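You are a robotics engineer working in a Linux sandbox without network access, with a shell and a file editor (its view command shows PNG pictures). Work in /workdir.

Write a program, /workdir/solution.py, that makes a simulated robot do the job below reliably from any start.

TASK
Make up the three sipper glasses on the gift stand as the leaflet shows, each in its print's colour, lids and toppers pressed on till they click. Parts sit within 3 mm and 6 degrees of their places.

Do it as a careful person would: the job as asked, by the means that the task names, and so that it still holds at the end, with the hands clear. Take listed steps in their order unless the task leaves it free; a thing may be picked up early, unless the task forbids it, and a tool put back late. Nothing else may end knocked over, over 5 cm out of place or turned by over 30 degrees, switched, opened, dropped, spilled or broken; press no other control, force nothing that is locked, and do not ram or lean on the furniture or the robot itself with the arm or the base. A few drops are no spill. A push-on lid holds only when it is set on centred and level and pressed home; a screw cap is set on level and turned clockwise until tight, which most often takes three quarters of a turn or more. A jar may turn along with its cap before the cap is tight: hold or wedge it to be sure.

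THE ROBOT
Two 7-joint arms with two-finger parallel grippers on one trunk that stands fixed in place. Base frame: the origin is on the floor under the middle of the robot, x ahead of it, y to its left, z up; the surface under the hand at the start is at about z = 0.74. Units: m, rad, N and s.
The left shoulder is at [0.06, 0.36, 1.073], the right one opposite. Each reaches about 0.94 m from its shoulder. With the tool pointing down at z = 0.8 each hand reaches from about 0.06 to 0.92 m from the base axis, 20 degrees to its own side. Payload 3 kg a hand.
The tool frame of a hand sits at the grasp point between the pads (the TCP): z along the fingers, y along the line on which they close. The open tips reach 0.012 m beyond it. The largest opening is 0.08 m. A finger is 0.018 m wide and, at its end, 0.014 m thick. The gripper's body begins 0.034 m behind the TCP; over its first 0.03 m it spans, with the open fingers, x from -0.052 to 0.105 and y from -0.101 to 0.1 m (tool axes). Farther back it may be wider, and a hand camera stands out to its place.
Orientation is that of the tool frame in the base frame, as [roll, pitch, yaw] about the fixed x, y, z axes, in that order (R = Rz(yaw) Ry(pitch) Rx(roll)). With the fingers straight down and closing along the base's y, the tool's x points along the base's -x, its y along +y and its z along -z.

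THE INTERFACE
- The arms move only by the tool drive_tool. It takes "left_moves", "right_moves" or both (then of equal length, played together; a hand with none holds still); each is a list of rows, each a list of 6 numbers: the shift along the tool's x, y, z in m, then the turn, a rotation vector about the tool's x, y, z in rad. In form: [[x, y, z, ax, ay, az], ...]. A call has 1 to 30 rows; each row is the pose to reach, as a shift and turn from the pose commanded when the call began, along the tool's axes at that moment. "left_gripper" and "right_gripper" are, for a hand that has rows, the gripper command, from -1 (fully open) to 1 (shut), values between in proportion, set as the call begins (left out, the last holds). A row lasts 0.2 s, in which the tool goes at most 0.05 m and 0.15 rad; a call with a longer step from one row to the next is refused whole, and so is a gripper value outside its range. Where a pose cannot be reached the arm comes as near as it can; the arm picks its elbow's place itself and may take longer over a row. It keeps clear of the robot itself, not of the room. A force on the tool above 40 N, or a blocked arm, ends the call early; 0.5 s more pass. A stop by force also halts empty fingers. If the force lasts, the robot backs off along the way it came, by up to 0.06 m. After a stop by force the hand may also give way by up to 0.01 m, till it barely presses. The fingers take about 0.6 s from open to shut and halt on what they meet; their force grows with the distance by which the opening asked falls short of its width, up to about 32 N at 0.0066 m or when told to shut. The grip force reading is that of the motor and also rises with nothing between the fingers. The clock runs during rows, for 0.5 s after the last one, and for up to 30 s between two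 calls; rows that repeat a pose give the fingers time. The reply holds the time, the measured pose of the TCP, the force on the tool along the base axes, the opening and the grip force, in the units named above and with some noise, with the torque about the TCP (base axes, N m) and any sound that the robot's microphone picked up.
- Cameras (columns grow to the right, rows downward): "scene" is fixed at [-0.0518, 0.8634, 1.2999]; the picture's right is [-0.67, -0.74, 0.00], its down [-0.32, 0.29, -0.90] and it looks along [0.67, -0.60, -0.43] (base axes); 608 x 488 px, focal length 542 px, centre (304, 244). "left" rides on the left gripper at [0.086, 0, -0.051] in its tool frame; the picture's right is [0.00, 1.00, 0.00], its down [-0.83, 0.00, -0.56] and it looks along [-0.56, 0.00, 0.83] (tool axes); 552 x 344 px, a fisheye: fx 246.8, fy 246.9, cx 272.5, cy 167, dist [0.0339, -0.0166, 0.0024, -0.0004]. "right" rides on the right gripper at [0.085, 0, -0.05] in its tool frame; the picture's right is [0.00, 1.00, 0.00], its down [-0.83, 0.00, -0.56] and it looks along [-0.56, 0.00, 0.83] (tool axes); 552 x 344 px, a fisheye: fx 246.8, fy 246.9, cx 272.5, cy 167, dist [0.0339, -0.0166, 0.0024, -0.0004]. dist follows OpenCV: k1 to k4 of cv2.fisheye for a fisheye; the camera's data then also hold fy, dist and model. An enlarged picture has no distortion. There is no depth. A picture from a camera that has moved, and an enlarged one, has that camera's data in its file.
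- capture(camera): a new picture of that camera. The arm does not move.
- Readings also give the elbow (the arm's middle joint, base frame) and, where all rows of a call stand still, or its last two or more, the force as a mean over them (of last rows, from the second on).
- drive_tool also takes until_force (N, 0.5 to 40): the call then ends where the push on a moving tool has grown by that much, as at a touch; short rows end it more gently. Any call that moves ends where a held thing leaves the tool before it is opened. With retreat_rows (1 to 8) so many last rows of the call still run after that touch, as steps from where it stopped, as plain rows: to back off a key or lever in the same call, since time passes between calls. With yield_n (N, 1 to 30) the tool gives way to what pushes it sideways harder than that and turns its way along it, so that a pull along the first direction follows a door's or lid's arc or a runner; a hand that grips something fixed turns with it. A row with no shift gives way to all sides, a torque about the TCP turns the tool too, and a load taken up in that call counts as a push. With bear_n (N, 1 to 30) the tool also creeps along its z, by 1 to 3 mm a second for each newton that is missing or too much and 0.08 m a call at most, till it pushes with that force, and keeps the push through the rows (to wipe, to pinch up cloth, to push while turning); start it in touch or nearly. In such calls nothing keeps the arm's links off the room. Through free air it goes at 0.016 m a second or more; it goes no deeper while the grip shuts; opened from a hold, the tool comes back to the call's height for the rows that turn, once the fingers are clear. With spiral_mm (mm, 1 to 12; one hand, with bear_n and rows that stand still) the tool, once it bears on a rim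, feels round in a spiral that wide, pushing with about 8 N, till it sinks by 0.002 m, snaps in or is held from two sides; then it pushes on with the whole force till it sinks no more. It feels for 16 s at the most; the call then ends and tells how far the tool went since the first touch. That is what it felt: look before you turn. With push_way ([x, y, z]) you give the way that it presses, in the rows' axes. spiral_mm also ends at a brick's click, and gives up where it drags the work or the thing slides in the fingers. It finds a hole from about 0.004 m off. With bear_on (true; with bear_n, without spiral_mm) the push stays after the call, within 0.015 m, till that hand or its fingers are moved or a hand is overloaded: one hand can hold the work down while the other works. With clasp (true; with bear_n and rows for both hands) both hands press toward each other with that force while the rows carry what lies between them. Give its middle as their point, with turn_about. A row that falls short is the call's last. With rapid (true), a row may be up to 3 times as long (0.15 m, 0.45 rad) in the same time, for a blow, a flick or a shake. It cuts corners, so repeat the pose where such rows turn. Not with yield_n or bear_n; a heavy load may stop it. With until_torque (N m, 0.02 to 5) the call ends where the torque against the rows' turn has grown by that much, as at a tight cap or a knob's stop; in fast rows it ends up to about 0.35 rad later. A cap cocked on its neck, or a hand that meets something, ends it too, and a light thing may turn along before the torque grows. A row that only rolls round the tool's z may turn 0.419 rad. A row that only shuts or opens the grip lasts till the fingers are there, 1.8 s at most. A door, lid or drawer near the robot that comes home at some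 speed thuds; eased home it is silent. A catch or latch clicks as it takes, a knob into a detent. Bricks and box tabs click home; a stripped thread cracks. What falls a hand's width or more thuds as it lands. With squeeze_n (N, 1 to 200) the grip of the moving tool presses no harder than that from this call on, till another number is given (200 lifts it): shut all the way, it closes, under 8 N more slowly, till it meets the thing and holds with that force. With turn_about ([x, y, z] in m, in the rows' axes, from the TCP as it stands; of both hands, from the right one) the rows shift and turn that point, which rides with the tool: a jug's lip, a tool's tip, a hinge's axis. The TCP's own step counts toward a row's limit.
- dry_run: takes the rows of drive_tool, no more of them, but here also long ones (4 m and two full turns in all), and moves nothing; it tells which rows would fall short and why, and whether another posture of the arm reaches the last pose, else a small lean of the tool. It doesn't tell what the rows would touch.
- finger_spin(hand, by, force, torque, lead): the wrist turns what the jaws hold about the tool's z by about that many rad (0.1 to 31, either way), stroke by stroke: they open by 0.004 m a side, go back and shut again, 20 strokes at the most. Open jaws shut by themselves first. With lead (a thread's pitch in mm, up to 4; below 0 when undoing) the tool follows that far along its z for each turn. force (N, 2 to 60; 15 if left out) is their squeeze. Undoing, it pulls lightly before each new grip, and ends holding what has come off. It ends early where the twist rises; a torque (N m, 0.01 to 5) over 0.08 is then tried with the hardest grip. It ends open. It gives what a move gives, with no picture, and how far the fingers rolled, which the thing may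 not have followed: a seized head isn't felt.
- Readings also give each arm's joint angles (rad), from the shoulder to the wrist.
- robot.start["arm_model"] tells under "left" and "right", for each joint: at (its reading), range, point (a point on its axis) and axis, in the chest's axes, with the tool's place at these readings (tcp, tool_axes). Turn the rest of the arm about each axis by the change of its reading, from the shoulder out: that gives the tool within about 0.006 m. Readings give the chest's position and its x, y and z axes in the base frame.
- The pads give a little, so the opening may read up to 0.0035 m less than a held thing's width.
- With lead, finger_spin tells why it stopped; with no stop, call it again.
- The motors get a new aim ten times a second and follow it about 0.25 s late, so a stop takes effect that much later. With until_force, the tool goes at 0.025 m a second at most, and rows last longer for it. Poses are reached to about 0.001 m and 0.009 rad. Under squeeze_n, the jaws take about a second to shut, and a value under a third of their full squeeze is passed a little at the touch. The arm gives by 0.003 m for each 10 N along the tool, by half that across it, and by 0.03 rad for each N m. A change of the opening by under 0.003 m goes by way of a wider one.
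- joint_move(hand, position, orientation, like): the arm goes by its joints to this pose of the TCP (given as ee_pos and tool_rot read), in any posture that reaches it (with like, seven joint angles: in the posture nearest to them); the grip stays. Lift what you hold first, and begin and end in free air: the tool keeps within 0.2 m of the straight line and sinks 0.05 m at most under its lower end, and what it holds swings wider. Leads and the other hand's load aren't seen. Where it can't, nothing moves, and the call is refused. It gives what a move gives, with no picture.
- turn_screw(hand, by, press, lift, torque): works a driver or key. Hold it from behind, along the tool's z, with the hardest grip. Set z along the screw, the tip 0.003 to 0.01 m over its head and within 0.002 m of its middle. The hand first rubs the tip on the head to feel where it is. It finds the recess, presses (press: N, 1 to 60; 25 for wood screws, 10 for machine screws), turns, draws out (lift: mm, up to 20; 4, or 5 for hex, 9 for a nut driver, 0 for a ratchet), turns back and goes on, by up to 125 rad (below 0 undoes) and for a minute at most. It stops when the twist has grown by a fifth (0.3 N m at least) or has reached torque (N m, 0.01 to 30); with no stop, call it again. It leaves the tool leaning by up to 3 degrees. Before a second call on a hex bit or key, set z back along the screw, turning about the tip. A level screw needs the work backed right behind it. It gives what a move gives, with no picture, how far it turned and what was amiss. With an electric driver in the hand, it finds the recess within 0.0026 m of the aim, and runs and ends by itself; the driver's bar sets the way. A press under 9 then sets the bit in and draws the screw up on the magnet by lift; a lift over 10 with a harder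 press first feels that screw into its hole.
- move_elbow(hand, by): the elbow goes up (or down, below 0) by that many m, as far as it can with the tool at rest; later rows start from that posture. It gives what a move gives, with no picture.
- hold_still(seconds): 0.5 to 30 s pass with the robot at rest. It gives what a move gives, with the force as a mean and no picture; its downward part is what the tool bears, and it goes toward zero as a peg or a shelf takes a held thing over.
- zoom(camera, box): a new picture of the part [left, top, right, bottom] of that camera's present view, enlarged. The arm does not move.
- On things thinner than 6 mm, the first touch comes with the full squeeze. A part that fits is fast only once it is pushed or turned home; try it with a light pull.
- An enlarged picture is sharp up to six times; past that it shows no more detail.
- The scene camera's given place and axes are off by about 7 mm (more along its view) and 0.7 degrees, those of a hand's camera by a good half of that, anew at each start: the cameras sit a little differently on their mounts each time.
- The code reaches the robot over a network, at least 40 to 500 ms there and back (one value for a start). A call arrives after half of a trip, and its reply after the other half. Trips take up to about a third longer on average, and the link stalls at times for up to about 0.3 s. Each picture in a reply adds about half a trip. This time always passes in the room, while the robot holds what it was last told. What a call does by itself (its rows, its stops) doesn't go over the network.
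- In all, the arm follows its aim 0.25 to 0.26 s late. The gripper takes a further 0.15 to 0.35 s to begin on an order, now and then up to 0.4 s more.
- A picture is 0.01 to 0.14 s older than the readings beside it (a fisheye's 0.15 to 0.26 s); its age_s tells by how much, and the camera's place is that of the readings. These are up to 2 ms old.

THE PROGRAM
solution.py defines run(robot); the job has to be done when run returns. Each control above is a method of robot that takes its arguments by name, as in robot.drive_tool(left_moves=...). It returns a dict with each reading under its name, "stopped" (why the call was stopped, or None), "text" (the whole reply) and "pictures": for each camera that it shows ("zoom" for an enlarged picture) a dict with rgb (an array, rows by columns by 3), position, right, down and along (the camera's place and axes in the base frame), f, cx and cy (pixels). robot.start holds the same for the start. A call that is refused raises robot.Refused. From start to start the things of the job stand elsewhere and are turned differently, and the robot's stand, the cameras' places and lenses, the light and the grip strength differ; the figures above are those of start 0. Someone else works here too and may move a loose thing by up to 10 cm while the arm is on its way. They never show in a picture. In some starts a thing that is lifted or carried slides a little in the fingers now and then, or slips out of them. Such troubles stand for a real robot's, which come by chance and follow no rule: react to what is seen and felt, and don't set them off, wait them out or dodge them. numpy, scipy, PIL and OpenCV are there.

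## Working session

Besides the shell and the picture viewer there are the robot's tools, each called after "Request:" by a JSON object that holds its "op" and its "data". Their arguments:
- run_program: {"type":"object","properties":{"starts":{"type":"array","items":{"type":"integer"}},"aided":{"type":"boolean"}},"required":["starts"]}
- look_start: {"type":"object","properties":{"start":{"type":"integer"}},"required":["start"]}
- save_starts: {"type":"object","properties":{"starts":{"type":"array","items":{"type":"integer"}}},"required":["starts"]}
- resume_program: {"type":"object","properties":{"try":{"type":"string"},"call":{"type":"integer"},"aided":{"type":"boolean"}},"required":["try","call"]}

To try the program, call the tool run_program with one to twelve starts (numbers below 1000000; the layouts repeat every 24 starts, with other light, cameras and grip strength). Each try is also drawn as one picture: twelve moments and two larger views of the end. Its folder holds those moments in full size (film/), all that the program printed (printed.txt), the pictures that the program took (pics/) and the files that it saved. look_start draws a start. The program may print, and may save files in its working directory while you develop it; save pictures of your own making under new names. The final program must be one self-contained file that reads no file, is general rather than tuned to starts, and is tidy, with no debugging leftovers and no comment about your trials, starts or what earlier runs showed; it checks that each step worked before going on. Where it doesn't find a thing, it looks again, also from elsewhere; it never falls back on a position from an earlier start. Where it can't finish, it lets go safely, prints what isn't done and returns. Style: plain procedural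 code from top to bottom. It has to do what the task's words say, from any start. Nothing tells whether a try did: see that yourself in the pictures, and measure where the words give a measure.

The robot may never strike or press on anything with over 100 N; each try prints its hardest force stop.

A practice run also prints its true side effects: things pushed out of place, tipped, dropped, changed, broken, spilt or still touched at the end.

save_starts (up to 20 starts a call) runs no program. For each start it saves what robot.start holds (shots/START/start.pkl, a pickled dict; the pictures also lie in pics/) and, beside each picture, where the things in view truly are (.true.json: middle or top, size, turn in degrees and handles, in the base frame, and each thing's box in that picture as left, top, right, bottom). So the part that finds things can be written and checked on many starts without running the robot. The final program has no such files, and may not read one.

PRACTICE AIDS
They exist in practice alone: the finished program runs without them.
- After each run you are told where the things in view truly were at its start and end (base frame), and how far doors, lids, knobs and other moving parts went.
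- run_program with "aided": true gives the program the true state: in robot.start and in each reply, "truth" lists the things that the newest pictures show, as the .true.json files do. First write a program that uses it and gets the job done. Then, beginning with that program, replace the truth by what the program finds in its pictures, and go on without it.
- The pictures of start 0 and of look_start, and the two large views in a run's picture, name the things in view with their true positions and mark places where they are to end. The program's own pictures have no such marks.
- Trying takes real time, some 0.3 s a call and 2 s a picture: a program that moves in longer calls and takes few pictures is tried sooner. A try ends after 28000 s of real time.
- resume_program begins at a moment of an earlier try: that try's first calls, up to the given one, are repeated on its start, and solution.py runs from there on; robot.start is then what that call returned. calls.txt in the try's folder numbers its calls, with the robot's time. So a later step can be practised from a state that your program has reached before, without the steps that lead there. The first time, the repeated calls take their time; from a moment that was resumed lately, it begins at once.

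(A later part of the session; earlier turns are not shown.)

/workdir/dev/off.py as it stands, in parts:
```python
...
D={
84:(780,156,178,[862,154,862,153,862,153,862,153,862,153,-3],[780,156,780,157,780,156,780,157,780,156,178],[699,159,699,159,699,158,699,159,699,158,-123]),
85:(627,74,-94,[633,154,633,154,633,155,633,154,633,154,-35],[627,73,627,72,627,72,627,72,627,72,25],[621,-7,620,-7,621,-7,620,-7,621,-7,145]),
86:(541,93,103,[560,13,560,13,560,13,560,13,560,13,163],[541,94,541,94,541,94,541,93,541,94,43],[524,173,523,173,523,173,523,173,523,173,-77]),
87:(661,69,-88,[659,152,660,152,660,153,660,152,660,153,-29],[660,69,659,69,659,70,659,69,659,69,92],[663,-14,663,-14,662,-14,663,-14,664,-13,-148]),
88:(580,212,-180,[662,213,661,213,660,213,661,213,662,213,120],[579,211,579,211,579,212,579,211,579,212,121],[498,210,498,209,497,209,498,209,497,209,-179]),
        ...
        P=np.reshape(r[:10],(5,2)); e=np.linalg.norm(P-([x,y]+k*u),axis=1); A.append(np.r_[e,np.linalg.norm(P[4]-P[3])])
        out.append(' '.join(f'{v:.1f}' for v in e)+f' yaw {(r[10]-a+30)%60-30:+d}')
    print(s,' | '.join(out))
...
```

```bash
cd /workdir && sed -n 1460,1802p solution.py
```

```text
    elif stand := find_stand(pictures):
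        things[STAND] = stand
    for key in loose:
        known = [part for part in others() if part["kind"] != "glass" or "on" in part]
        if part := find_best(pictures, *key, known):
            note(key, part)


def identify_glasses(pictures, colours, prop):
    """Find the glasses of these colours. They go by numbers till all are there; then their prints tell them apart."""
    things = state["things"]
    hints = [hint for hint in find(pictures, "glass", None, others(), prop) if hint["score"] > LIKELY]
    glasses = [things.pop(key) for key in list(things) if key[0] == "glass" and key[1] not in COLOURS]
    things.update({("hint", i): hint for i, hint in enumerate(hints + glasses)})
    for hint in hints:
        if len(glasses) == len(colours) or any(np.linalg.norm(hint["p"] - glass["p"]) < 0.045 for glass in glasses):
            continue
        hand = min(HANDS, key=lambda hand: np.linalg.norm(hint["p"] - shoulder(hand)))
        known = [part for key, part in things.items() if key[0] != "hint"] + glasses
        glass, views = examine(hand, hint, tool(heading(hint["p"] - shoulder(hand))), known)
        marks = glass and sum(print_marks(view, glass) for view in views)
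        if glass and glass["score"] + marks.sum() / 1000 > 0.55:
            glasses.append(dict(glass, marks=marks))
    for key in [key for key in things if key[0] == "hint"]:
        del things[key]
    names = range(len(glasses))
    if len(glasses) == len(colours):
        names = max(itertools.permutations(colours), key=lambda order: sum(
            np.log(glass["marks"][COLOURS.index(colour)] + 30) for glass, colour in zip(glasses, order)))
    things.update({("glass", name): dict(glass, colour=name) for glass, name in zip(glasses, names)})


def find_glasses(pictures):
    """Check that the known loose glasses are where they were, and look for the others."""
    things = state["things"]
    for key in [key for key in things if key[0] == "glass" and key not in state["done"]]:
        seen = best_match(views_of(pictures, things[key]), [things[key]], cube(0.003, 0.0015), [2] * 6)
        if seen["score"] < 0.7 * max(things[key]["score"], 0.6):
            del things[key]
    for prop in (None, "stand"):
        if missing := [colour for colour in COLOURS if ("glass", colour) not in things]:
            identify_glasses(pictures, missing, prop)


def all_found():
    return all(key in state["things"] for key in ORDER + [STAND])


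def look_around():
    """Survey the table and take stock, from other places again if something is missing. True if nothing is."""
    for shift in (0, 0.06, 0.12, 0.03):
        pictures = survey(shift)
        find_painted(pictures)
        if measure_mounts():
            find_painted(pictures)
        state["mats"] = find_mats(pictures, others())
        find_glasses(pictures)
        if all_found():
            return True
    return False


# ------------------------------------------------------------------ handling a part

CLICKING = ("lid", "topper")
MOST_PLAY = 0.006  # how far a topper that is on can stand from over its pocket's middle
# None is a look from beside the seat; a number is a push that many mm off along the camera's line of sight.
TRIES = (None, 0, 0, 1, -1, None, 0, 2, -2, None, 0, 3, -3, 1.5, -1.5)


def holds(job):
    return abs(finger_gap(job["hand"]) - GRIPS[job["key"][0]][2] + 0.001) < 0.0035


def let_go(job):
    """Open the fingers and rise straight off the part."""
    set_fingers(job["hand"], GRIPS[job["key"][0]][2] + SPARE)
    move(job["hand"], [backed(measured(job["hand"]), 0.035)])


def approach(key, early):
    """Choose a hand for the part, measure the part with that hand's camera and plan the job. None if that fails."""
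    hands = list(HANDS)
    while hands:
        park(*HANDS)
        job = plan(key, early, hands)
        part = job and examine(job["hand"], state["things"][key], job["pose"][1], others(key))[0]
        if part is None:
            del state["things"][key]
            return None
        note(key, part)
        hands.remove(job["hand"])
        job = plan(key, early, [job["hand"]])
        if job:
            return job
    return None


def grip(job):
    """Come down on the part and shut the fingers. True if they hold it; the job then tells how."""
    hand, pose, part = job["hand"], job["pose"], state["things"][job["key"]]
    gap = GRIPS[part["kind"]][2] + SPARE
    above = backed(pose, surface(part)[:, 2].max() - hand_corners(pose, gap)[:6, :, 2].min() + 0.008)
    if not (travel(hand, above, gap) and move(hand, [above])):
        return False
    if lower(hand, measured(hand)[0][2] - pose[0][2], 3, backed):
        move(hand, [backed(measured(hand), 0.001)])
    if measured(hand)[0][2] < pose[0][2] + 0.004:
        set_fingers(hand, 0)
    held = job["held"] = in_hand(measured(hand), part)
    held["p"][1] = 0
    held["R"] = turn(shortest_turn(held["R"][:, 2], held["R"][:, 2] * [1, 0, 1])) @ held["R"]
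    return holds(job)


def look_at_held(job, also=()):
    part = carried(measured(job["hand"]), job["held"])
    return develop(zoom_on(job["hand"], np.vstack([surface(part)[::9], *also]), 0.008))


def slides(held, pose, cant, swing, across, along):
    """A search for a held part that has turned (degrees) about the tool's x and y and slid (mm) along its x and z."""
    step = 2 if held["kind"] in ("straw", "glass") else 6
    rolls = np.radians([0, -20, 20] if held["kind"] == "topper" else [0])
    guesses = [carried((pose[0], pose[1] @ turn(np.radians([a, b, 0]))), dict(held, R=held["R"] @ turn(UP * roll)))
               for a in range(-cant, cant + 1, step) for b in range(-swing, swing + 1, step) for roll in rolls]
    shifts = [(x, 0, z) for x in range(-across, across + 1) for z in range(-along, along + 1)]
    return guesses, np.divide(shifts, 1000) @ pose[1].T


def check_grip(job, picture):
    """Measure how the part sits in the fingers now. True if it shows there."""
    held, pose, (kind, colour) = job["held"], picture["pose"], job["key"]
    part = carried(pose, held)
    searches = [slides(held, pose, 0, 24, 0 if kind == "straw" else 8, 8), slides(held, pose, 12, 36, 8, 16)]
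    doubt = [0.4 if kind == "straw" else 1.5, 0.7, 2, 1.5, 3, 6]
    alike = [other for other in others(job["key"]) if other["colour"] == colour and other["kind"] != "glass"]
    part = track([picture], part, searches, doubt, around(part, alike), pose[1])
    if part["score"] > HINT:
        job["held"] = in_hand(pose, part)
    return part["score"] > HINT


def set_down(job):
    """Stand or lay the held part on a free spot of the table. True if it got there."""
    hand, key = job["hand"], job["key"]
    for height in (0.03, 0.016):
        pose = best_put(hand, job["held"], job["goal"], obstacles(key))[1]
        if not (pose and travel(hand, raised(pose, height), held=job["held"]) and holds(job)):
            return False
        check_grip(job, look_at_held(job))
    lower(hand, 0.035, 2.5)
    part = carried(measured(hand), job["held"])
    state["things"][key] = lying(key, part["p"], job["goal"]["settled"], heading(part["R"][:, 2]))
    return holds(job)


def find_support(job, pictures):
    """Measure the support in pictures that also show the held part, and set the goal on it. True if it shows."""
    key, below = job["key"], job["goal"]["on"]
    pictures = [blanked(picture, cover(picture, surface(carried(picture["pose"], job["held"])), 0.001))
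                for picture in pictures]
    support = state["things"][below]
    doubt = [3, 3, 2, 0.2, 0.2, 1] if below == STAND else [3, 3, 2, 1, 1, 0.1]
    support = track(pictures, support, [([support], cube(0.008, 0.001))], doubt, around(support, others(below, key)))
    if support["score"] > LIKELY:
        state["things"][below] = support
        job["goal"] = seated(key, below, support)
    return support["score"] > LIKELY


def push_in(job, nudge):
    """Lower the held part into its seat, and press a lid or topper till it clicks. True if it got there."""
    hand, held, goal = job["hand"], job["held"], job["goal"]

    def short():
        return carried(measured(hand), held)["p"][2] - goal["p"][2]

    state["heard"] = ""
    line_up(hand, held["p"] - half_height(held["kind"]) * held["R"][:, 2],
            goal["mouth"] + nudge * np.cross(measured(hand)[1][:, 1], UP))
    touched = lower(hand, short() + 0.006, 3)
    if held["kind"] not in CLICKING:
        return touched and abs(short()) < 0.0035
    if "snap" not in state["heard"] and short() < DEPTHS[goal["on"][0]] - 0.002:
        lower(hand, short() + 0.008, 15)
    return "snap" in state["heard"]


def hover(job, beside):
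    """Hold the part just over its seat, or beside that, and take a picture of both. None if that fails."""
    hand, held, points = job["hand"], job["held"], obstacles(job["key"])
    pose = best_put(hand, held, job["goal"], points)[1]
    if pose is None:
        return None
    p, R = raised(pose, DEPTHS[job["goal"]["on"][0]] + 0.006)
    now = measured(hand)
    if np.linalg.norm((p - now[0])[:2]) < 0.02:
        move(hand, [raised(now, max(0, p[2] - now[0][2]))])
    if beside:
        views = [lifted(hand, (p + R @ [-0.03, side, 0], R), finger_gap(hand), points, held) for side in (0.04, -0.04)]
        p, R = within_reach(hand, *min(views, key=lambda view: view[0][2] + stretch(hand, *view) / 10))
    arrived = move(hand, [(p, R)]) if is_near(measured(hand), (p, R), 0.02, 9) else travel(hand, (p, R), held=held)
    return look_at_held(job, [job["goal"]["mouth"] + 0.03 * circle(8)]) if arrived and holds(job) else None


def insert(job):
    """Line the held part up over its support by eye and push it in. True if it went all the way."""
    pictures = []
    for nudge in TRIES:
        picture = hover(job, beside=nudge is None)
        if picture is None:
            return False
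        pictures = [picture] if nudge is None else [pictures[0], picture]
        # A straw's tip does not show well against the lid of its own colour.
        skip_grip = nudge is not None and job["key"][0] == "straw"
        if not ((skip_grip or check_grip(job, picture)) and find_support(job, pictures)):
            return False
        if nudge is not None and tilt(carried(measured(job["hand"]), job["held"])) < 2 and push_in(job, nudge / 1000):
            state["things"][job["key"]] = job["goal"]
            return holds(job)
    return False


def deliver(job):
    return insert(job) if "on" in job["goal"] else set_down(job)


def put_aside(job):
    """Set a part that did not get to its place, and is still held, down on a free spot or where it was."""
    part = state["things"][job["key"]]
    places = [rest for _, rest in sorted(rests(job["key"], obstacles(job["key"])), key=lambda rest: rest[0])]
    for job["goal"] in places + [dict(thing(*job["key"], part["p"], part["R"]), yaw_step=15, settled=tilt(part))]:
        if not holds(job) or deliver(job):
            return
    lower(job["hand"], measured(job["hand"])[0][2] - TABLE, 2.5)


def sits_right(job):
    """Look whether the part that was just let go sits on its place. One that has clicked on is not pulled off."""
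    hand, key, goal = job["hand"], job["key"], job["goal"]
    distance, degrees = (0.015, 30) if key[0] in CLICKING else (0.004, 5)

    def at_home(part):
        return part["score"] > FOUND and np.linalg.norm(part["p"] - goal["p"]) < distance and tilt(part) < degrees

    move(hand, [raised(measured(hand), 0.02)])
    picture = develop(zoom_on(hand, surface(goal)[::9], 0.015))
    seen = track([picture], goal, [([goal], grid(0.008, 0.001))], [2, 2, 1, 3, 3, 3], around(goal, others(key)))
    if not at_home(seen):
        seen = examine(hand, goal, measured(hand)[1], others(key))[0]
    state["things"][key] = seen or goal
    return at_home(seen) if seen else key[0] in CLICKING


def measure_topper(hand, key, R):
    """Measure a topper that is on. Gives its place over the middle of its pocket, or None if either doesn't show."""
    guess, boot = home(key), ("boot", key[1])
    pictures = look_at(hand, guess, near_views(hand, guess, R), [home(boot)["mouth"] + 0.02 * circle(8)])
    if len(pictures) < 2:
        return None
    stand, shifts = state["things"][STAND], cube(0.008, 0.001)
    stand = track(pictures, stand, [([stand], shifts)], [3, 3, 2, 0.2, 0.2, 1], around(stand, others(STAND)))
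    rolled = [dict(guess, R=turn(UP * roll) @ guess["R"]) for roll in np.radians(range(-20, 31, 10))]
    topper = track(pictures, guess, [(rolled, shifts)], [3, 3, 2, 3, 3, 3], around(guess, others(key)))
    off = (topper["p"] - seated(boot, STAND, stand)["mouth"]) * [1, 1, 0]
    if min(stand["score"], topper["score"]) < FOUND or np.linalg.norm(off) > MOST_PLAY:
        return None
    state["things"][key] = topper
    return dict(guess, p=topper["p"] - off, yaw_step=360)


def centre_topper(hand, key):
    """Where the parts' play has added up, take the topper again and draw it upright. True once it is in its place."""
    ahead = heading(state["things"][key]["p"] - shoulder(hand))
    for yaw, limit in ((0, 0.002), (0.6, 0.002), (-0.6, 0.0025), (0, 0.003)):
        goal = measure_topper(hand, key, tool(ahead + yaw))
        if goal is None:
            continue
        topper = state["things"][key]
        if is_near((topper["p"], topper["R"]), (goal["p"], goal["R"]), limit, 4.5):
            return True
        for job in list(moves(topper, [(0, goal)], [hand], obstacles(key)))[-1:]:
            if grip(job) and move(hand, [raised(next(put_poses(job["held"], goal)), 0.003)]):
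                line_up(hand, job["held"]["p"], goal["p"])
            let_go(job)
    return False


def bring(key, early=False):
    """Take one part to its place, or if it is early for that, to a free spot. True when it is there."""
    state.update(failed=[], detours=0)
    for _ in range(4 if early else 9):
        park(*HANDS)
        blocker = in_the_way(key)
        job = state["job"] = approach(blocker or key, early or bool(blocker))
        if job:
            gripped = grip(job)
            arrived = gripped and deliver(job)
            if gripped and not arrived:
                put_aside(job)
            let_go(job)
            if arrived and not blocker and (early or job["goal"].get("on") == home(key)["on"] and sits_right(job)):
                return True
            if arrived:
                state["detours"] += 1
                continue
            state["failed"].append(job["put"] if gripped else job["pose"])
        if not look_around():
            return False
    return False


def make_up_glasses():
    """The leaflet's steps in their order; a part that a step would box in is moved out of the way before it."""
    for number, key in enumerate(ORDER):
        if key[1] == COLOURS[0]:
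            for later in ORDER[number + 1:]:
                park(*HANDS)
                if boxed_in(later) and not bring(later, early=True) and not all_found():
                    return
        if not bring(key):
            return
        state["done"].add(key)
        if key[0] == "topper" and not centre_topper(state["job"]["hand"], key):
            print(f"Not done: the {key[1]} topper is on, but was not seen to stand within 3 mm of its place.")


def run(machine):
    begin(machine)
    state.update(things={}, done=set(), failed=[], detours=0, job=None, mats=np.zeros(CELLS.shape[:2]))
    try:
        if look_around():
            make_up_glasses()
    except robot.Refused as refusal:
        print(f"The robot refused a call: {refusal}")
        if state["job"] and "held" in state["job"]:
            put_aside(state["job"])
            let_go(state["job"])
    park(*HANDS)
    for kind, colour in ORDER:
        if (kind, colour) not in state["done"]:
            print(f"Not done: the {colour} {kind} is not in its place.")
```

Request:
{"op": "run_program", "data": {"starts": [108,109,110,111,112,113,114,115,116,117,118,119]}}

```text
start 108: the program ran to its end; ended at 1339 s after 1075 calls; force stops 0; side effects: none; picture: runs/038_start108/film.png
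truly, at the start (base frame, m): gift stand middle [0.78, 0.156, 0.749], turned 178.0 degrees; purple glass boot middle [0.858, 0.599, 0.751], turned -160.0 degrees; sipper glass middle [0.832, 0.318, 0.783], turned -88.0 degrees; purple straw middle [0.786, -0.175, 0.815], turned 0.0 degrees; pink glass boot middle [0.716, 0.503, 0.76], turned 170.0 degrees; sipper glass middle [0.584, 0.643, 0.765], turned 10.0 degrees; pink straw middle [0.606, -0.175, 0.815], turned 0.0 degrees; yellow glass boot middle [0.589, 0.231, 0.751], turned -97.0 degrees; sipper glass middle [0.624, 0.448, 0.792], turned -179.0 degrees; yellow straw middle [0.696, -0.175, 0.815], turned 0.0 degrees; purple sipper lid middle [0.624, -0.084, 0.758], turned 119.0 degrees; purple straw topper middle [0.779, -0.054, 0.758], turned 56.0 degrees; pink sipper lid middle [0.528, -0.057, 0.749], turned -91.0 degrees; pink straw topper middle [0.817, 0.042, 0.749], turned 106.0 degrees; yellow sipper lid middle [0.842, -0.192, 0.755], turned 9.0 degrees; yellow straw topper middle [0.592, -0.245, 0.749], turned -94.0 degrees
truly, at the end (base frame, m): gift stand middle [0.78, 0.156, 0.749], turned 178.0 degrees; purple glass boot middle [0.862, 0.153, 0.763], turned 168.0 degrees; sipper glass middle [0.863, 0.153, 0.798], turned -90.0 degrees; purple straw middle [0.862, 0.153, 0.826], turned -91.0 degrees; pink glass boot middle [0.779, 0.156, 0.763], turned 137.0 degrees; sipper glass middle [0.779, 0.155, 0.798], turned -162.0 degrees; pink straw middle [0.778, 0.156, 0.826], turned 28.0 degrees; yellow glass boot middle [0.697, 0.159, 0.763], turned -96.0 degrees; sipper glass middle [0.698, 0.159, 0.798], turned 164.0 degrees; yellow straw middle [0.697, 0.159, 0.826], turned 13.0 degrees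; purple sipper lid middle [0.863, 0.153, 0.843], turned 163.0 degrees; purple straw topper middle [0.862, 0.153, 0.891], turned 118.0 degrees; pink sipper lid middle [0.779, 0.155, 0.843], turned -63.0 degrees; pink straw topper middle [0.779, 0.156, 0.891], turned 118.0 degrees; yellow sipper lid middle [0.698, 0.159, 0.843], turned 68.0 degrees; yellow straw topper middle [0.698, 0.159, 0.891], turned -121.0 degrees

start 109: the program ran to its end; ended at 996 s after 660 calls; force stops 0; side effects: none; picture: runs/038_start109/film.png
truly, at the start (base frame, m): gift stand middle [0.627, 0.074, 0.749], turned -94.0 degrees; purple glass boot middle [0.666, 0.507, 0.751], turned -19.0 degrees; sipper glass middle [0.476, 0.149, 0.783], turned -81.0 degrees; purple straw middle [0.686, -0.275, 0.815], turned 0.0 degrees; pink glass boot middle [0.457, 0.522, 0.751], turned 19.0 degrees; sipper glass middle [0.429, 0.333, 0.765], turned -91.0 degrees; pink straw middle [0.506, -0.275, 0.815], turned 0.0 degrees; yellow glass boot middle [0.737, 0.163, 0.751], turned -162.0 degrees; sipper glass middle [0.702, 0.39, 0.792], turned 23.0 degrees; yellow straw middle [0.596, -0.275, 0.815], turned 0.0 degrees; purple sipper lid middle [0.503, 0.005, 0.749], turned -145.0 degrees; purple straw topper middle [0.542, -0.249, 0.758], turned -92.0 degrees; pink sipper lid middle [0.691, -0.217, 0.758], turned 17.0 degrees; pink straw topper middle [0.763, 0.074, 0.749], turned 64.0 degrees; yellow sipper lid middle [0.743, -0.014, 0.749], turned 84.0 degrees; yellow straw topper middle [0.651, -0.314, 0.749], turned 166.0 degrees
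truly, at the end (base frame, m): gift stand middle [0.627, 0.074, 0.749], turned -94.0 degrees; purple glass boot middle [0.633, 0.155, 0.763], turned -23.0 degrees; sipper glass middle [0.633, 0.154, 0.798], turned -70.0 degrees; purple straw middle [0.634, 0.154, 0.826], turned 43.0 degrees; pink glass boot middle [0.627, 0.074, 0.763], turned -15.0 degrees; sipper glass middle [0.627, 0.075, 0.798], turned -60.0 degrees; pink straw middle [0.627, 0.074, 0.826], turned 27.0 degrees; yellow glass boot middle [0.621, -0.007, 0.763], turned -166.0 degrees; sipper glass middle [0.62, -0.007, 0.798], turned -10.0 degrees; yellow straw middle [0.621, -0.007, 0.826], turned 26.0 degrees; purple sipper lid middle [0.633, 0.154, 0.843], turned -179.0 degrees; purple straw topper middle [0.634, 0.154, 0.891], turned -34.0 degrees; pink sipper lid middle [0.627, 0.075, 0.843], turned 30.0 degrees; pink straw topper middle [0.627, 0.074, 0.891], turned 27.0 degrees; yellow sipper lid middle [0.62, -0.007, 0.843], turned 111.0 degrees; yellow straw topper middle [0.62, -0.007, 0.891], turned 146.0 degrees

start 110: the program ran to its end; ended at 1745 s after 980 calls; force stops 0; side effects: none; picture: runs/038_start110/film.png
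truly, at the start (base frame, m): gift stand middle [0.541, 0.093, 0.749], turned 103.0 degrees; purple glass boot middle [0.591, 0.295, 0.76], turned 173.0 degrees; sipper glass middle [0.698, 0.427, 0.792], turned -52.0 degrees; purple straw middle [0.736, -0.275, 0.815], turned 0.0 degrees; pink glass boot middle [0.863, 0.329, 0.751], turned 43.0 degrees; sipper glass middle [0.539, 0.536, 0.765], turned 179.0 degrees; pink straw middle [0.556, -0.275, 0.815], turned 0.0 degrees; yellow glass boot middle [0.743, 0.14, 0.751], turned 7.0 degrees; sipper glass middle [0.682, 0.285, 0.792], turned 102.0 degrees; yellow straw middle [0.646, -0.275, 0.815], turned 0.0 degrees; purple sipper lid middle [0.79, -0.2, 0.755], turned -100.0 degrees; purple straw topper middle [0.496, -0.129, 0.749], turned 154.0 degrees; pink sipper lid middle [0.619, -0.194, 0.758], turned 50.0 degrees; pink straw topper middle [0.871, -0.326, 0.749], turned 0.0 degrees; yellow sipper lid middle [0.724, -0.081, 0.755], turned -57.0 degrees; yellow straw topper middle [0.548, -0.144, 0.758], turned -90.0 degrees
truly, at the end (base frame, m): gift stand middle [0.541, 0.093, 0.749], turned 103.0 degrees; purple glass boot middle [0.56, 0.013, 0.763], turned 170.0 degrees; sipper glass middle [0.56, 0.013, 0.798], turned -99.0 degrees; purple straw middle [0.56, 0.012, 0.826], turned 29.0 degrees; pink glass boot middle [0.542, 0.093, 0.763], turned 57.0 degrees; sipper glass middle [0.543, 0.093, 0.798], turned -34.0 degrees; pink straw middle [0.543, 0.092, 0.826], turned 44.0 degrees; yellow glass boot middle [0.523, 0.173, 0.763], turned 6.0 degrees; sipper glass middle [0.523, 0.173, 0.798], turned 85.0 degrees; yellow straw middle [0.522, 0.174, 0.826], turned 43.0 degrees; purple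 sipper lid middle [0.56, 0.013, 0.843], turned -47.0 degrees; purple straw topper middle [0.56, 0.012, 0.891], turned 164.0 degrees; pink sipper lid middle [0.543, 0.093, 0.843], turned 40.0 degrees; pink straw topper middle [0.543, 0.093, 0.891], turned 43.0 degrees; yellow sipper lid middle [0.523, 0.173, 0.843], turned -21.0 degrees; yellow straw topper middle [0.522, 0.174, 0.891], turned -77.0 degrees

start 111: the program ran to its end; ended at 1138 s after 748 calls; force stops 0; side effects: none; picture: runs/038_start111/film.png
truly, at the start (base frame, m): gift stand middle [0.661, 0.069, 0.749], turned -88.0 degrees; purple glass boot middle [0.524, 0.474, 0.756], turned 160.0 degrees; sipper glass middle [0.743, 0.513, 0.783], turned -20.0 degrees; purple straw middle [0.736, -0.275, 0.815], turned 0.0 degrees; pink glass boot middle [0.778, 0.326, 0.76], turned 36.0 degrees; sipper glass middle [0.634, 0.511, 0.783], turned 159.0 degrees; pink straw middle [0.556, -0.275, 0.815], turned 0.0 degrees; yellow glass boot middle [0.53, 0.158, 0.751], turned -35.0 degrees; sipper glass middle [0.503, 0.049, 0.783], turned 82.0 degrees; yellow straw middle [0.646, -0.275, 0.815], turned 0.0 degrees; purple sipper lid middle [0.582, -0.409, 0.749], turned -18.0 degrees; purple straw topper middle [0.795, -0.178, 0.749], turned -18.0 degrees; pink sipper lid middle [0.476, -0.205, 0.749], turned -100.0 degrees; pink straw topper middle [0.772, 0.016, 0.749], turned -54.0 degrees; yellow sipper lid middle [0.917, -0.213, 0.749], turned -74.0 degrees; yellow straw topper middle [0.719, -0.092, 0.758], turned -47.0 degrees
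truly, at the end (base frame, m): gift stand middle [0.661, 0.069, 0.749], turned -88.0 degrees; purple glass boot middle [0.658, 0.151, 0.763], turned 164.0 degrees; sipper glass middle [0.659, 0.151, 0.798], turned -48.0 degrees; purple straw middle [0.66, 0.151, 0.826], turned 135.0 degrees; pink glass boot middle [0.661, 0.069, 0.763], turned 22.0 degrees; sipper glass middle [0.66, 0.069, 0.798], turned 102.0 degrees; pink straw middle [0.659, 0.069, 0.826], turned 15.0 degrees; yellow glass boot middle [0.663, -0.012, 0.763], turned -18.0 degrees; sipper glass middle [0.663, -0.012, 0.798], turned 69.0 degrees; yellow straw middle [0.664, -0.013, 0.826], turned 19.0 degrees; purple sipper lid middle [0.659, 0.151, 0.843], turned 11.0 degrees; purple straw topper middle [0.659, 0.151, 0.891], turned -29.0 degrees; pink sipper lid middle [0.66, 0.069, 0.843], turned -47.0 degrees; pink straw topper middle [0.66, 0.069, 0.891], turned 89.0 degrees; yellow sipper lid middle [0.663, -0.012, 0.843], turned -37.0 degrees; yellow straw topper middle [0.664, -0.012, 0.891], turned -148.0 degrees

start 112: the program ran to its end; ended at 1077 s after 743 calls; force stops 0; side effects: none; picture: runs/038_start112/film.png
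truly, at the start (base frame, m): gift stand middle [0.58, 0.212, 0.749], turned -180.0 degrees; purple glass boot middle [0.754, 0.318, 0.751], turned -1.0 degrees; sipper glass middle [0.701, 0.53, 0.792], turned 35.0 degrees; purple straw middle [0.7, -0.169, 0.815], turned -2.0 degrees; pink glass boot middle [0.716, 0.422, 0.76], turned 53.0 degrees; sipper glass middle [0.665, 0.63, 0.783], turned -129.0 degrees; pink straw middle [0.521, -0.164, 0.815], turned -2.0 degrees; yellow glass boot middle [0.435, 0.422, 0.756], turned -33.0 degrees; sipper glass middle [0.539, 0.403, 0.792], turned -106.0 degrees; yellow straw middle [0.61, -0.166, 0.815], turned -2.0 degrees; purple sipper lid middle [0.48, 0.088, 0.749], turned -51.0 degrees; purple straw topper middle [0.808, -0.255, 0.749], turned 151.0 degrees; pink sipper lid middle [0.445, -0.275, 0.749], turned -118.0 degrees; pink straw topper middle [0.793, -0.094, 0.749], turned 94.0 degrees; yellow sipper lid middle [0.698, -0.326, 0.749], turned 123.0 degrees; yellow straw topper middle [0.669, 0.085, 0.749], turned 111.0 degrees
truly, at the end (base frame, m): gift stand middle [0.58, 0.212, 0.749], turned -180.0 degrees; purple glass boot middle [0.662, 0.212, 0.763], turned -1.0 degrees; sipper glass middle [0.662, 0.212, 0.798], turned 6.0 degrees; purple straw middle [0.662, 0.212, 0.826], turned 11.0 degrees; pink glass boot middle [0.581, 0.211, 0.763], turned 53.0 degrees; sipper glass middle [0.581, 0.212, 0.798], turned -158.0 degrees; pink straw middle [0.581, 0.211, 0.826], turned 29.0 degrees; yellow glass boot middle [0.498, 0.21, 0.763], turned -34.0 degrees; sipper glass middle [0.499, 0.21, 0.798], turned -135.0 degrees; yellow straw middle [0.498, 0.211, 0.826], turned 14.0 degrees; purple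 sipper lid middle [0.662, 0.212, 0.843], turned -36.0 degrees; purple straw topper middle [0.664, 0.214, 0.891], turned 121.0 degrees; pink sipper lid middle [0.581, 0.212, 0.843], turned -78.0 degrees; pink straw topper middle [0.581, 0.212, 0.891], turned 121.0 degrees; yellow sipper lid middle [0.499, 0.21, 0.843], turned 172.0 degrees; yellow straw topper middle [0.499, 0.21, 0.891], turned 61.0 degrees

start 113: the program ran to its end; ended at 1163 s after 687 calls; force stops 0; side effects: none; picture: runs/038_start113/film.png
truly, at the start (base frame, m): gift stand middle [0.734, 0.115, 0.749], turned -120.0 degrees; purple glass boot middle [0.479, 0.189, 0.751], turned 175.0 degrees; sipper glass middle [0.767, 0.523, 0.765], turned 7.0 degrees; purple straw middle [0.739, -0.311, 0.815], turned -6.0 degrees; pink glass boot middle [0.552, 0.242, 0.756], turned -88.0 degrees; sipper glass middle [0.547, 0.517, 0.783], turned 45.0 degrees; pink straw middle [0.56, -0.291, 0.815], turned -6.0 degrees; yellow glass boot middle [0.629, 0.325, 0.76], turned 30.0 degrees; sipper glass middle [0.685, 0.446, 0.792], turned 146.0 degrees; yellow straw middle [0.65, -0.301, 0.815], turned -6.0 degrees; purple sipper lid middle [0.789, -0.222, 0.758], turned -158.0 degrees; purple straw topper middle [0.598, 0.002, 0.749], turned -68.0 degrees; pink sipper lid middle [0.563, 0.141, 0.749], turned 27.0 degrees; pink straw topper middle [0.728, -0.054, 0.749], turned -20.0 degrees; yellow sipper lid middle [0.509, -0.227, 0.754], turned 162.0 degrees; yellow straw topper middle [0.805, -0.048, 0.749], turned 172.0 degrees
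truly, at the end (base frame, m): gift stand middle [0.734, 0.115, 0.749], turned -120.0 degrees; purple glass boot middle [0.775, 0.187, 0.763], turned 155.0 degrees; sipper glass middle [0.775, 0.187, 0.798], turned 108.0 degrees; purple straw middle [0.775, 0.187, 0.826], turned -96.0 degrees; pink glass boot middle [0.734, 0.115, 0.763], turned -52.0 degrees; sipper glass middle [0.735, 0.114, 0.798], turned -45.0 degrees; pink straw middle [0.734, 0.114, 0.826], turned 8.0 degrees; yellow glass boot middle [0.692, 0.045, 0.763], turned -31.0 degrees; sipper glass middle [0.693, 0.045, 0.798], turned 70.0 degrees; yellow straw middle [0.693, 0.045, 0.826], turned 23.0 degrees; purple sipper lid middle [0.775, 0.187, 0.843], turned -122.0 degrees; purple straw topper middle [0.775, 0.187, 0.891], turned -121.0 degrees; pink sipper lid middle [0.735, 0.114, 0.843], turned 49.0 degrees; pink straw topper middle [0.734, 0.114, 0.891], turned -60.0 degrees; yellow sipper lid middle [0.693, 0.045, 0.843], turned 103.0 degrees; yellow straw topper middle [0.693, 0.045, 0.891], turned -120.0 degrees

start 114: the program ran to its end; ended at 998 s after 656 calls; force stops 0; side effects: none; picture: runs/038_start114/film.png
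truly, at the start (base frame, m): gift stand middle [0.616, 0.185, 0.749], turned -90.0 degrees; purple glass boot middle [0.503, 0.32, 0.751], turned -162.0 degrees; sipper glass middle [0.727, 0.114, 0.783], turned 31.0 degrees; purple straw middle [0.651, -0.159, 0.815], turned 4.0 degrees; pink glass boot middle [0.781, 0.497, 0.756], turned -10.0 degrees; sipper glass middle [0.439, 0.611, 0.783], turned 16.0 degrees; pink straw middle [0.472, -0.172, 0.815], turned 4.0 degrees; yellow glass boot middle [0.478, 0.119, 0.751], turned -106.0 degrees; sipper glass middle [0.584, 0.567, 0.792], turned -152.0 degrees; yellow straw middle [0.561, -0.165, 0.815], turned 4.0 degrees; purple sipper lid middle [0.534, -0.292, 0.749], turned -78.0 degrees; purple straw topper middle [0.613, 0.022, 0.758], turned -89.0 degrees; pink sipper lid middle [0.547, -0.066, 0.758], turned 68.0 degrees; pink straw topper middle [0.75, 0.031, 0.749], turned -132.0 degrees; yellow sipper lid middle [0.706, -0.141, 0.755], turned -175.0 degrees; yellow straw topper middle [0.481, -0.004, 0.758], turned -66.0 degrees
truly, at the end (base frame, m): gift stand middle [0.616, 0.185, 0.749], turned -90.0 degrees; purple glass boot middle [0.615, 0.267, 0.763], turned -177.0 degrees; sipper glass middle [0.615, 0.267, 0.798], turned 46.0 degrees; purple straw middle [0.615, 0.267, 0.826], turned 33.0 degrees; pink glass boot middle [0.616, 0.185, 0.763], turned -45.0 degrees; sipper glass middle [0.616, 0.185, 0.798], turned -58.0 degrees; pink straw middle [0.615, 0.185, 0.826], turned 30.0 degrees; yellow glass boot middle [0.615, 0.102, 0.763], turned -77.0 degrees; sipper glass middle [0.615, 0.102, 0.798], turned 148.0 degrees; yellow straw middle [0.614, 0.101, 0.826], turned 18.0 degrees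; purple sipper lid middle [0.615, 0.267, 0.843], turned -88.0 degrees; purple straw topper middle [0.616, 0.269, 0.891], turned -149.0 degrees; pink sipper lid middle [0.616, 0.185, 0.843], turned 89.0 degrees; pink straw topper middle [0.615, 0.185, 0.891], turned -149.0 degrees; yellow sipper lid middle [0.615, 0.102, 0.843], turned -86.0 degrees; yellow straw topper middle [0.615, 0.102, 0.891], turned -30.0 degrees

start 115: the program ran to its end; ended at 1199 s after 761 calls; force stops 0; side effects: none; picture: runs/038_start115/film.png
truly, at the start (base frame, m): gift stand middle [0.733, 0.116, 0.749], turned -88.0 degrees; purple glass boot middle [0.847, 0.475, 0.757], turned -76.0 degrees; sipper glass middle [0.798, 0.39, 0.792], turned -96.0 degrees; purple straw middle [0.786, -0.225, 0.815], turned 0.0 degrees; pink glass boot middle [0.847, 0.058, 0.751], turned 179.0 degrees; sipper glass middle [0.58, 0.581, 0.765], turned 172.0 degrees; pink straw middle [0.606, -0.225, 0.815], turned 0.0 degrees; yellow glass boot middle [0.763, 0.567, 0.751], turned -92.0 degrees; sipper glass middle [0.604, 0.325, 0.792], turned -81.0 degrees; yellow straw middle [0.696, -0.225, 0.815], turned 0.0 degrees; purple sipper lid middle [0.646, -0.327, 0.749], turned 113.0 degrees; purple straw topper middle [0.824, 0.196, 0.749], turned 16.0 degrees; pink sipper lid middle [0.571, 0.05, 0.749], turned -47.0 degrees; pink straw topper middle [0.532, -0.256, 0.749], turned 58.0 degrees; yellow sipper lid middle [0.575, 0.141, 0.749], turned 127.0 degrees; yellow straw topper middle [0.669, -0.168, 0.758], turned -86.0 degrees
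truly, at the end (base frame, m): gift stand middle [0.733, 0.116, 0.749], turned -88.0 degrees; purple glass boot middle [0.729, 0.198, 0.763], turned -103.0 degrees; sipper glass middle [0.729, 0.198, 0.798], turned -109.0 degrees; purple straw middle [0.728, 0.198, 0.826], turned 17.0 degrees; pink glass boot middle [0.733, 0.115, 0.763], turned -103.0 degrees; sipper glass middle [0.733, 0.115, 0.798], turned -169.0 degrees; pink straw middle [0.733, 0.115, 0.826], turned 15.0 degrees; yellow glass boot middle [0.736, 0.034, 0.763], turned -132.0 degrees; sipper glass middle [0.736, 0.033, 0.798], turned -124.0 degrees; yellow straw middle [0.735, 0.033, 0.826], turned 18.0 degrees; purple sipper lid middle [0.729, 0.198, 0.843], turned 26.0 degrees; purple straw topper middle [0.729, 0.198, 0.891], turned 152.0 degrees; pink sipper lid middle [0.733, 0.115, 0.843], turned -45.0 degrees; pink straw topper middle [0.733, 0.115, 0.891], turned 151.0 degrees; yellow sipper lid middle [0.736, 0.033, 0.843], turned 114.0 degrees; yellow straw topper middle [0.735, 0.033, 0.891], turned -148.0 degrees

start 116: the program ran to its end; ended at 995 s after 619 calls; force stops 0; side effects: none; picture: runs/038_start116/film.png
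truly, at the start (base frame, m): gift stand middle [0.665, 0.216, 0.749], turned 4.0 degrees; purple glass boot middle [0.587, 0.384, 0.76], turned 78.0 degrees; sipper glass middle [0.913, 0.514, 0.783], turned -61.0 degrees; purple straw middle [0.736, -0.225, 0.815], turned 0.0 degrees; pink glass boot middle [0.636, 0.085, 0.751], turned 3.0 degrees; sipper glass middle [0.54, 0.515, 0.792], turned -131.0 degrees; pink straw middle [0.556, -0.225, 0.815], turned 0.0 degrees; yellow glass boot middle [0.464, 0.251, 0.751], turned -32.0 degrees; sipper glass middle [0.698, 0.458, 0.792], turned -98.0 degrees; yellow straw middle [0.646, -0.225, 0.815], turned 0.0 degrees; purple sipper lid middle [0.521, 0.006, 0.749], turned -173.0 degrees; purple straw topper middle [0.795, -0.247, 0.749], turned -22.0 degrees; pink sipper lid middle [0.769, -0.083, 0.758], turned 35.0 degrees; pink straw topper middle [0.644, -0.177, 0.758], turned 116.0 degrees; yellow sipper lid middle [0.514, -0.307, 0.749], turned -132.0 degrees; yellow straw topper middle [0.647, -0.082, 0.758], turned -31.0 degrees
truly, at the end (base frame, m): gift stand middle [0.665, 0.216, 0.749], turned 4.0 degrees; purple glass boot middle [0.582, 0.21, 0.763], turned 68.0 degrees; sipper glass middle [0.582, 0.209, 0.798], turned -87.0 degrees; purple straw middle [0.583, 0.209, 0.826], turned 19.0 degrees; pink glass boot middle [0.664, 0.216, 0.763], turned 9.0 degrees; sipper glass middle [0.664, 0.215, 0.798], turned -157.0 degrees; pink straw middle [0.663, 0.215, 0.826], turned 36.0 degrees; yellow glass boot middle [0.747, 0.221, 0.763], turned -29.0 degrees; sipper glass middle [0.748, 0.221, 0.798], turned -123.0 degrees; yellow straw middle [0.747, 0.221, 0.826], turned 18.0 degrees;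 purple sipper lid middle [0.582, 0.209, 0.843], turned -155.0 degrees; purple straw topper middle [0.582, 0.209, 0.891], turned 65.0 degrees; pink sipper lid middle [0.664, 0.215, 0.843], turned 38.0 degrees; pink straw topper middle [0.663, 0.215, 0.891], turned -176.0 degrees; yellow sipper lid middle [0.748, 0.221, 0.843], turned 172.0 degrees; yellow straw topper middle [0.747, 0.221, 0.891], turned -57.0 degrees

start 117: the program ran to its end; ended at 1231 s after 773 calls; force stops 0; side effects: none; picture: runs/038_start117/film.png
truly, at the start (base frame, m): gift stand middle [0.606, 0.203, 0.749], turned -104.0 degrees; purple glass boot middle [0.74, 0.256, 0.751], turned -147.0 degrees; sipper glass middle [0.403, 0.41, 0.765], turned 98.0 degrees; purple straw middle [0.686, -0.175, 0.815], turned 0.0 degrees; pink glass boot middle [0.476, 0.544, 0.76], turned 51.0 degrees; sipper glass middle [0.465, 0.252, 0.783], turned 0.0 degrees; pink straw middle [0.506, -0.175, 0.815], turned 0.0 degrees; yellow glass boot middle [0.742, 0.448, 0.76], turned 61.0 degrees; sipper glass middle [0.585, 0.557, 0.792], turned -5.0 degrees; yellow straw middle [0.596, -0.175, 0.815], turned 0.0 degrees; purple sipper lid middle [0.49, -0.296, 0.749], turned -112.0 degrees; purple straw topper middle [0.561, -0.14, 0.758], turned -23.0 degrees; pink sipper lid middle [0.823, -0.215, 0.749], turned 161.0 degrees; pink straw topper middle [0.65, -0.193, 0.758], turned 103.0 degrees; yellow sipper lid middle [0.735, -0.006, 0.757], turned 164.0 degrees; yellow straw topper middle [0.769, -0.291, 0.749], turned -13.0 degrees
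truly, at the end (base frame, m): gift stand middle [0.606, 0.203, 0.749], turned -103.0 degrees; purple glass boot middle [0.625, 0.282, 0.763], turned -146.0 degrees; sipper glass middle [0.624, 0.282, 0.798], turned -96.0 degrees; purple straw middle [0.624, 0.283, 0.826], turned 30.0 degrees; pink glass boot middle [0.606, 0.203, 0.763], turned -7.0 degrees; sipper glass middle [0.606, 0.202, 0.798], turned -43.0 degrees; pink straw middle [0.606, 0.203, 0.826], turned 31.0 degrees; yellow glass boot middle [0.587, 0.124, 0.763], turned 33.0 degrees; sipper glass middle [0.588, 0.124, 0.798], turned -78.0 degrees; yellow straw middle [0.588, 0.125, 0.826], turned 16.0 degrees; purple sipper lid middle [0.624, 0.282, 0.843], turned -72.0 degrees; purple straw topper middle [0.624, 0.283, 0.891], turned 17.0 degrees; pink sipper lid middle [0.606, 0.202, 0.843], turned 149.0 degrees; pink straw topper middle [0.606, 0.203, 0.891], turned -163.0 degrees; yellow sipper lid middle [0.588, 0.124, 0.843], turned -148.0 degrees; yellow straw topper middle [0.588, 0.124, 0.891], turned 17.0 degrees

start 118: the program ran to its end; ended at 1243 s after 685 calls; force stops 0; side effects: none; picture: runs/038_start118/film.png
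truly, at the start (base frame, m): gift stand middle [0.643, 0.244, 0.749], turned 11.0 degrees; purple glass boot middle [0.534, 0.369, 0.76], turned 68.0 degrees; sipper glass middle [0.649, 0.414, 0.792], turned -9.0 degrees; purple straw middle [0.679, -0.211, 0.815], turned -2.0 degrees; pink glass boot middle [0.525, 0.604, 0.751], turned 8.0 degrees; sipper glass middle [0.514, 0.463, 0.792], turned 118.0 degrees; pink straw middle [0.499, -0.204, 0.815], turned -2.0 degrees; yellow glass boot middle [0.417, 0.5, 0.751], turned 48.0 degrees; sipper glass middle [0.854, 0.528, 0.783], turned 122.0 degrees; yellow straw middle [0.589, -0.208, 0.815], turned -2.0 degrees; purple sipper lid middle [0.738, 0.043, 0.749], turned 108.0 degrees; purple straw topper middle [0.639, -0.14, 0.758], turned -167.0 degrees; pink sipper lid middle [0.452, 0.237, 0.749], turned -139.0 degrees; pink straw topper middle [0.819, -0.071, 0.749], turned -93.0 degrees; yellow sipper lid middle [0.582, 0.091, 0.749], turned 86.0 degrees; yellow straw topper middle [0.549, -0.148, 0.758], turned -134.0 degrees
truly, at the end (base frame, m): gift stand middle [0.643, 0.244, 0.749], turned 11.0 degrees; purple glass boot middle [0.562, 0.228, 0.763], turned 154.0 degrees; sipper glass middle [0.561, 0.228, 0.798], turned -29.0 degrees; purple straw middle [0.561, 0.229, 0.826], turned 24.0 degrees; pink glass boot middle [0.643, 0.243, 0.763], turned -30.0 degrees; sipper glass middle [0.642, 0.242, 0.798], turned 99.0 degrees; pink straw middle [0.642, 0.242, 0.826], turned 39.0 degrees; yellow glass boot middle [0.724, 0.26, 0.763], turned 43.0 degrees; sipper glass middle [0.724, 0.261, 0.798], turned 103.0 degrees; yellow straw middle [0.723, 0.261, 0.826], turned 39.0 degrees; purple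 sipper lid middle [0.561, 0.228, 0.843], turned 103.0 degrees; purple straw topper middle [0.561, 0.228, 0.891], turned -109.0 degrees; pink sipper lid middle [0.642, 0.242, 0.843], turned -128.0 degrees; pink straw topper middle [0.643, 0.245, 0.891], turned -49.0 degrees; yellow sipper lid middle [0.724, 0.261, 0.843], turned 112.0 degrees; yellow straw topper middle [0.723, 0.261, 0.891], turned -109.0 degrees

start 119: the program ran to its end; ended at 1160 s after 694 calls; force stops 0; side effects: none; picture: runs/038_start119/film.png
truly, at the start (base frame, m): gift stand middle [0.573, 0.116, 0.749], turned -93.0 degrees; purple glass boot middle [0.515, 0.382, 0.76], turned -107.0 degrees; sipper glass middle [0.676, 0.439, 0.792], turned 54.0 degrees; purple straw middle [0.669, -0.229, 0.815], turned 1.0 degrees; pink glass boot middle [0.407, 0.277, 0.751], turned 2.0 degrees; sipper glass middle [0.723, 0.277, 0.783], turned -114.0 degrees; pink straw middle [0.489, -0.231, 0.815], turned 1.0 degrees; yellow glass boot middle [0.55, 0.52, 0.757], turned 146.0 degrees; sipper glass middle [0.701, 0.103, 0.783], turned -67.0 degrees; yellow straw middle [0.579, -0.23, 0.815], turned 1.0 degrees; purple sipper lid middle [0.39, -0.172, 0.749], turned -112.0 degrees; purple straw topper middle [0.514, -0.187, 0.758], turned -53.0 degrees; pink sipper lid middle [0.468, 0.185, 0.749], turned -93.0 degrees; pink straw topper middle [0.695, -0.301, 0.749], turned 56.0 degrees; yellow sipper lid middle [0.705, 0.024, 0.749], turned 93.0 degrees; yellow straw topper middle [0.372, 0.143, 0.749], turned -131.0 degrees
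truly, at the end (base frame, m): gift stand middle [0.572, 0.116, 0.749], turned -93.0 degrees; purple glass boot middle [0.577, 0.197, 0.763], turned -124.0 degrees; sipper glass middle [0.577, 0.198, 0.798], turned 35.0 degrees; purple straw middle [0.576, 0.198, 0.826], turned 42.0 degrees; pink glass boot middle [0.572, 0.115, 0.763], turned -17.0 degrees; sipper glass middle [0.572, 0.115, 0.798], turned -148.0 degrees; pink straw middle [0.573, 0.114, 0.826], turned 25.0 degrees; yellow glass boot middle [0.567, 0.034, 0.763], turned 149.0 degrees; sipper glass middle [0.566, 0.034, 0.798], turned -86.0 degrees; yellow straw middle [0.566, 0.034, 0.826], turned 26.0 degrees; purple sipper lid middle [0.577, 0.198, 0.843], turned -71.0 degrees; purple straw topper middle [0.576, 0.198, 0.891], turned 26.0 degrees; pink sipper lid middle [0.572, 0.115, 0.843], turned -129.0 degrees; pink straw topper middle [0.573, 0.115, 0.891], turned -154.0 degrees; yellow sipper lid middle [0.566, 0.034, 0.843], turned 104.0 degrees; yellow straw topper middle [0.566, 0.034, 0.891], turned -94.0 degrees
```

```bash
cd /workdir && md5sum solution.py old/v30/solution.py && cat >> dev/off_more.py <<'E'
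D.update({
108:(780,156,178,[862,153,863,153,862,153,863,153,862,153,118],[779,156,779,155,778,156,779,155,779,156,118],[697,159,698,159,697,159,698,159,698,159,-121]),
109:(627,74,-94,[633,155,633,154,634,154,633,154,634,154,-34],[627,74,627,75,627,74,627,75,627,74,27],[621,-7,620,-7,621,-7,620,-7,620,-7,146]),
110:(541,93,103,[560,13,560,13,560,12,560,13,560,12,164],[542,93,543,93,543,92,543,93,543,93,43],[523,173,523,173,522,174,523,173,522,174,-77]),
111:(661,69,-88,[658,151,659,151,660,151,659,151,659,151,-29],[661,69,660,69,659,69,660,69,660,69,89],[663,-12,663,-12,664,-13,663,-12,664,-12,-148]),
112:(580,212,-180,[662,212,662,212,662,212,662,212,664,214,121],[581,211,581,212,581,211,581,212,581,212,121],[498,210,499,210,498,211,499,210,499,210,61]),
113:(734,115,-120,[775,187,775,187,775,187,775,187,775,187,-121],[734,115,735,114,734,114,735,114,734,114,-60],[692,45,693,45,693,45,693,45,693,45,-120]),
114:(616,185,-90,[615,267,615,267,615,267,615,267,616,269,-149],[616,185,616,185,615,185,616,185,615,185,-149],[615,102,615,102,614,101,615,102,615,102,-30]),
115:(733,116,-88,[729,198,729,198,728,198,729,198,729,198,152],[733,115,733,115,733,115,733,115,733,115,151],[736,34,736,33,735,33,736,33,735,33,-148]),
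116:(665,216,4,[582,210,582,209,583,209,582,209,582,209,65],[664,216,664,215,663,215,664,215,663,215,-176],[747,221,748,221,747,221,748,221,747,221,-57]),
117:(606,203,-103.5,[625,282,624,282,624,283,624,282,624,283,17],[606,203,606,202,606,203,606,202,606,203,-163],[587,124,588,124,588,125,588,124,588,124,17]),
118:(643,244,11,[562,228,561,228,561,229,561,228,561,228,-109],[643,243,642,242,642,242,642,242,643,245,-49],[724,260,724,261,723,261,724,261,723,261,-109]),
119:(572,116,-93,[577,197,577,198,576,198,577,198,576,198,26],[572,115,572,115,573,114,572,115,573,115,-154],[567,34,566,34,566,34,566,34,566,34,-94]),
})
E
sed -i 's/{(r\[10\]-a+30)%60-30:+d}/{(r[10]-a+30)%60-30:+.0f}/' dev/off.py
python3 dev/off.py $(seq 108 119)
for s in $(seq 108 119); do echo "== $s: printed: [$(cat runs/038_start$s/printed.txt | head -5)]"; done; ls runs/038_start108; head -30 runs/038_start108/calls.txt | cut -c1-200
```

```text
db80c4ae10736b9bcbfc3d56a801bba3  solution.py
db80c4ae10736b9bcbfc3d56a801bba3  old/v30/solution.py
108 0.1 1.1 0.1 1.1 0.1 yaw +0 | 1.0 1.4 2.0 1.4 1.0 yaw +0 | 1.1 0.1 1.1 0.1 0.1 yaw +1
109 0.8 1.8 2.2 1.8 2.2 yaw +0 | 0.0 1.0 0.0 1.0 0.0 yaw +1 | 0.8 1.5 0.8 1.5 1.5 yaw +0
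110 0.6 0.6 1.2 0.6 1.2 yaw +1 | 1.0 2.0 2.2 2.0 2.0 yaw +0 | 0.5 0.5 1.2 0.5 1.2 yaw +0
111 0.1 0.9 1.9 0.9 0.9 yaw -1 | 0.0 1.0 2.0 1.0 1.0 yaw -3 | 1.3 1.3 0.1 1.3 1.0 yaw +0
112 0.0 0.0 0.0 0.0 2.8 yaw +1 | 1.4 1.0 1.4 1.0 1.0 yaw +1 | 2.0 2.2 1.0 2.2 2.2 yaw +1
113 1.0 1.0 1.0 1.0 1.0 yaw -1 | 0.0 1.4 1.0 1.4 1.0 yaw +0 | 1.4 1.0 1.0 1.0 1.0 yaw +0
114 1.0 1.0 1.0 1.0 2.0 yaw +1 | 0.0 0.0 1.0 0.0 1.0 yaw +1 | 1.4 1.4 2.8 1.4 1.4 yaw +0
115 1.1 1.1 2.1 1.1 1.1 yaw +0 | 1.0 1.0 1.0 1.0 1.0 yaw -1 | 0.1 1.1 1.4 1.1 1.4 yaw +0
116 1.2 1.8 1.3 1.8 1.8 yaw +1 | 1.0 1.4 2.2 1.4 2.2 yaw +0 | 0.7 1.4 0.7 1.4 0.7 yaw -1
117 0.7 1.4 1.2 1.4 1.2 yaw +0 | 0.0 1.0 0.0 1.0 0.0 yaw +0 | 0.7 1.4 2.1 1.4 1.4 yaw +0
118 0.6 1.5 1.6 1.5 1.5 yaw +0 | 1.0 2.2 2.2 2.2 1.0 yaw +0 | 0.6 1.4 1.4 1.4 1.4 yaw +0
119 1.1 0.7 0.3 0.7 0.3 yaw -1 | 1.0 1.0 2.2 1.0 1.4 yaw -1 | 0.7 1.7 1.7 1.7 1.7 yaw -1
rms boot glass straw lid topper, topper-lid [0.91 1.29 1.49 1.29 1.38 1.07] max [2.  2.2 2.8 2.2 2.8 3.2]
== 108: printed: []
== 109: printed: []
== 110: printed: []
== 111: printed: []
== 112: printed: []
== 113: printed: []
== 114: printed: []
== 115: printed: []
== 116: printed: []
== 117: printed: []
== 118: printed: []
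== 119: printed: []
calls.txt
film
film.png
pics
printed.txt
solution.py
1 1.5 s drive_tool
2 3.7 s joint_move
3 5.2 s drive_tool
4 6.7 s drive_tool
5 6.9 s zoom
6 9.4 s drive_tool
7 9.6 s zoom
8 12.1 s drive_tool
9 12.3 s zoom
10 14.5 s drive_tool
11 14.7 s zoom
12 17.2 s drive_tool
13 17.4 s zoom
14 19.9 s drive_tool
15 20.1 s zoom
16 21.5 s drive_tool
17 23.4 s joint_move
18 26.3 s drive_tool
19 29.9 s drive_tool
20 30.1 s zoom
21 32.5 s drive_tool
22 32.7 s zoom
23 35.0 s drive_tool
24 35.2 s zoom
25 37.7 s drive_tool
26 37.9 s zoom
27 61.6 s drive_tool
28 63.7 s joint_move
29 69.0 s drive_tool
30 71.0 s drive_tool
```

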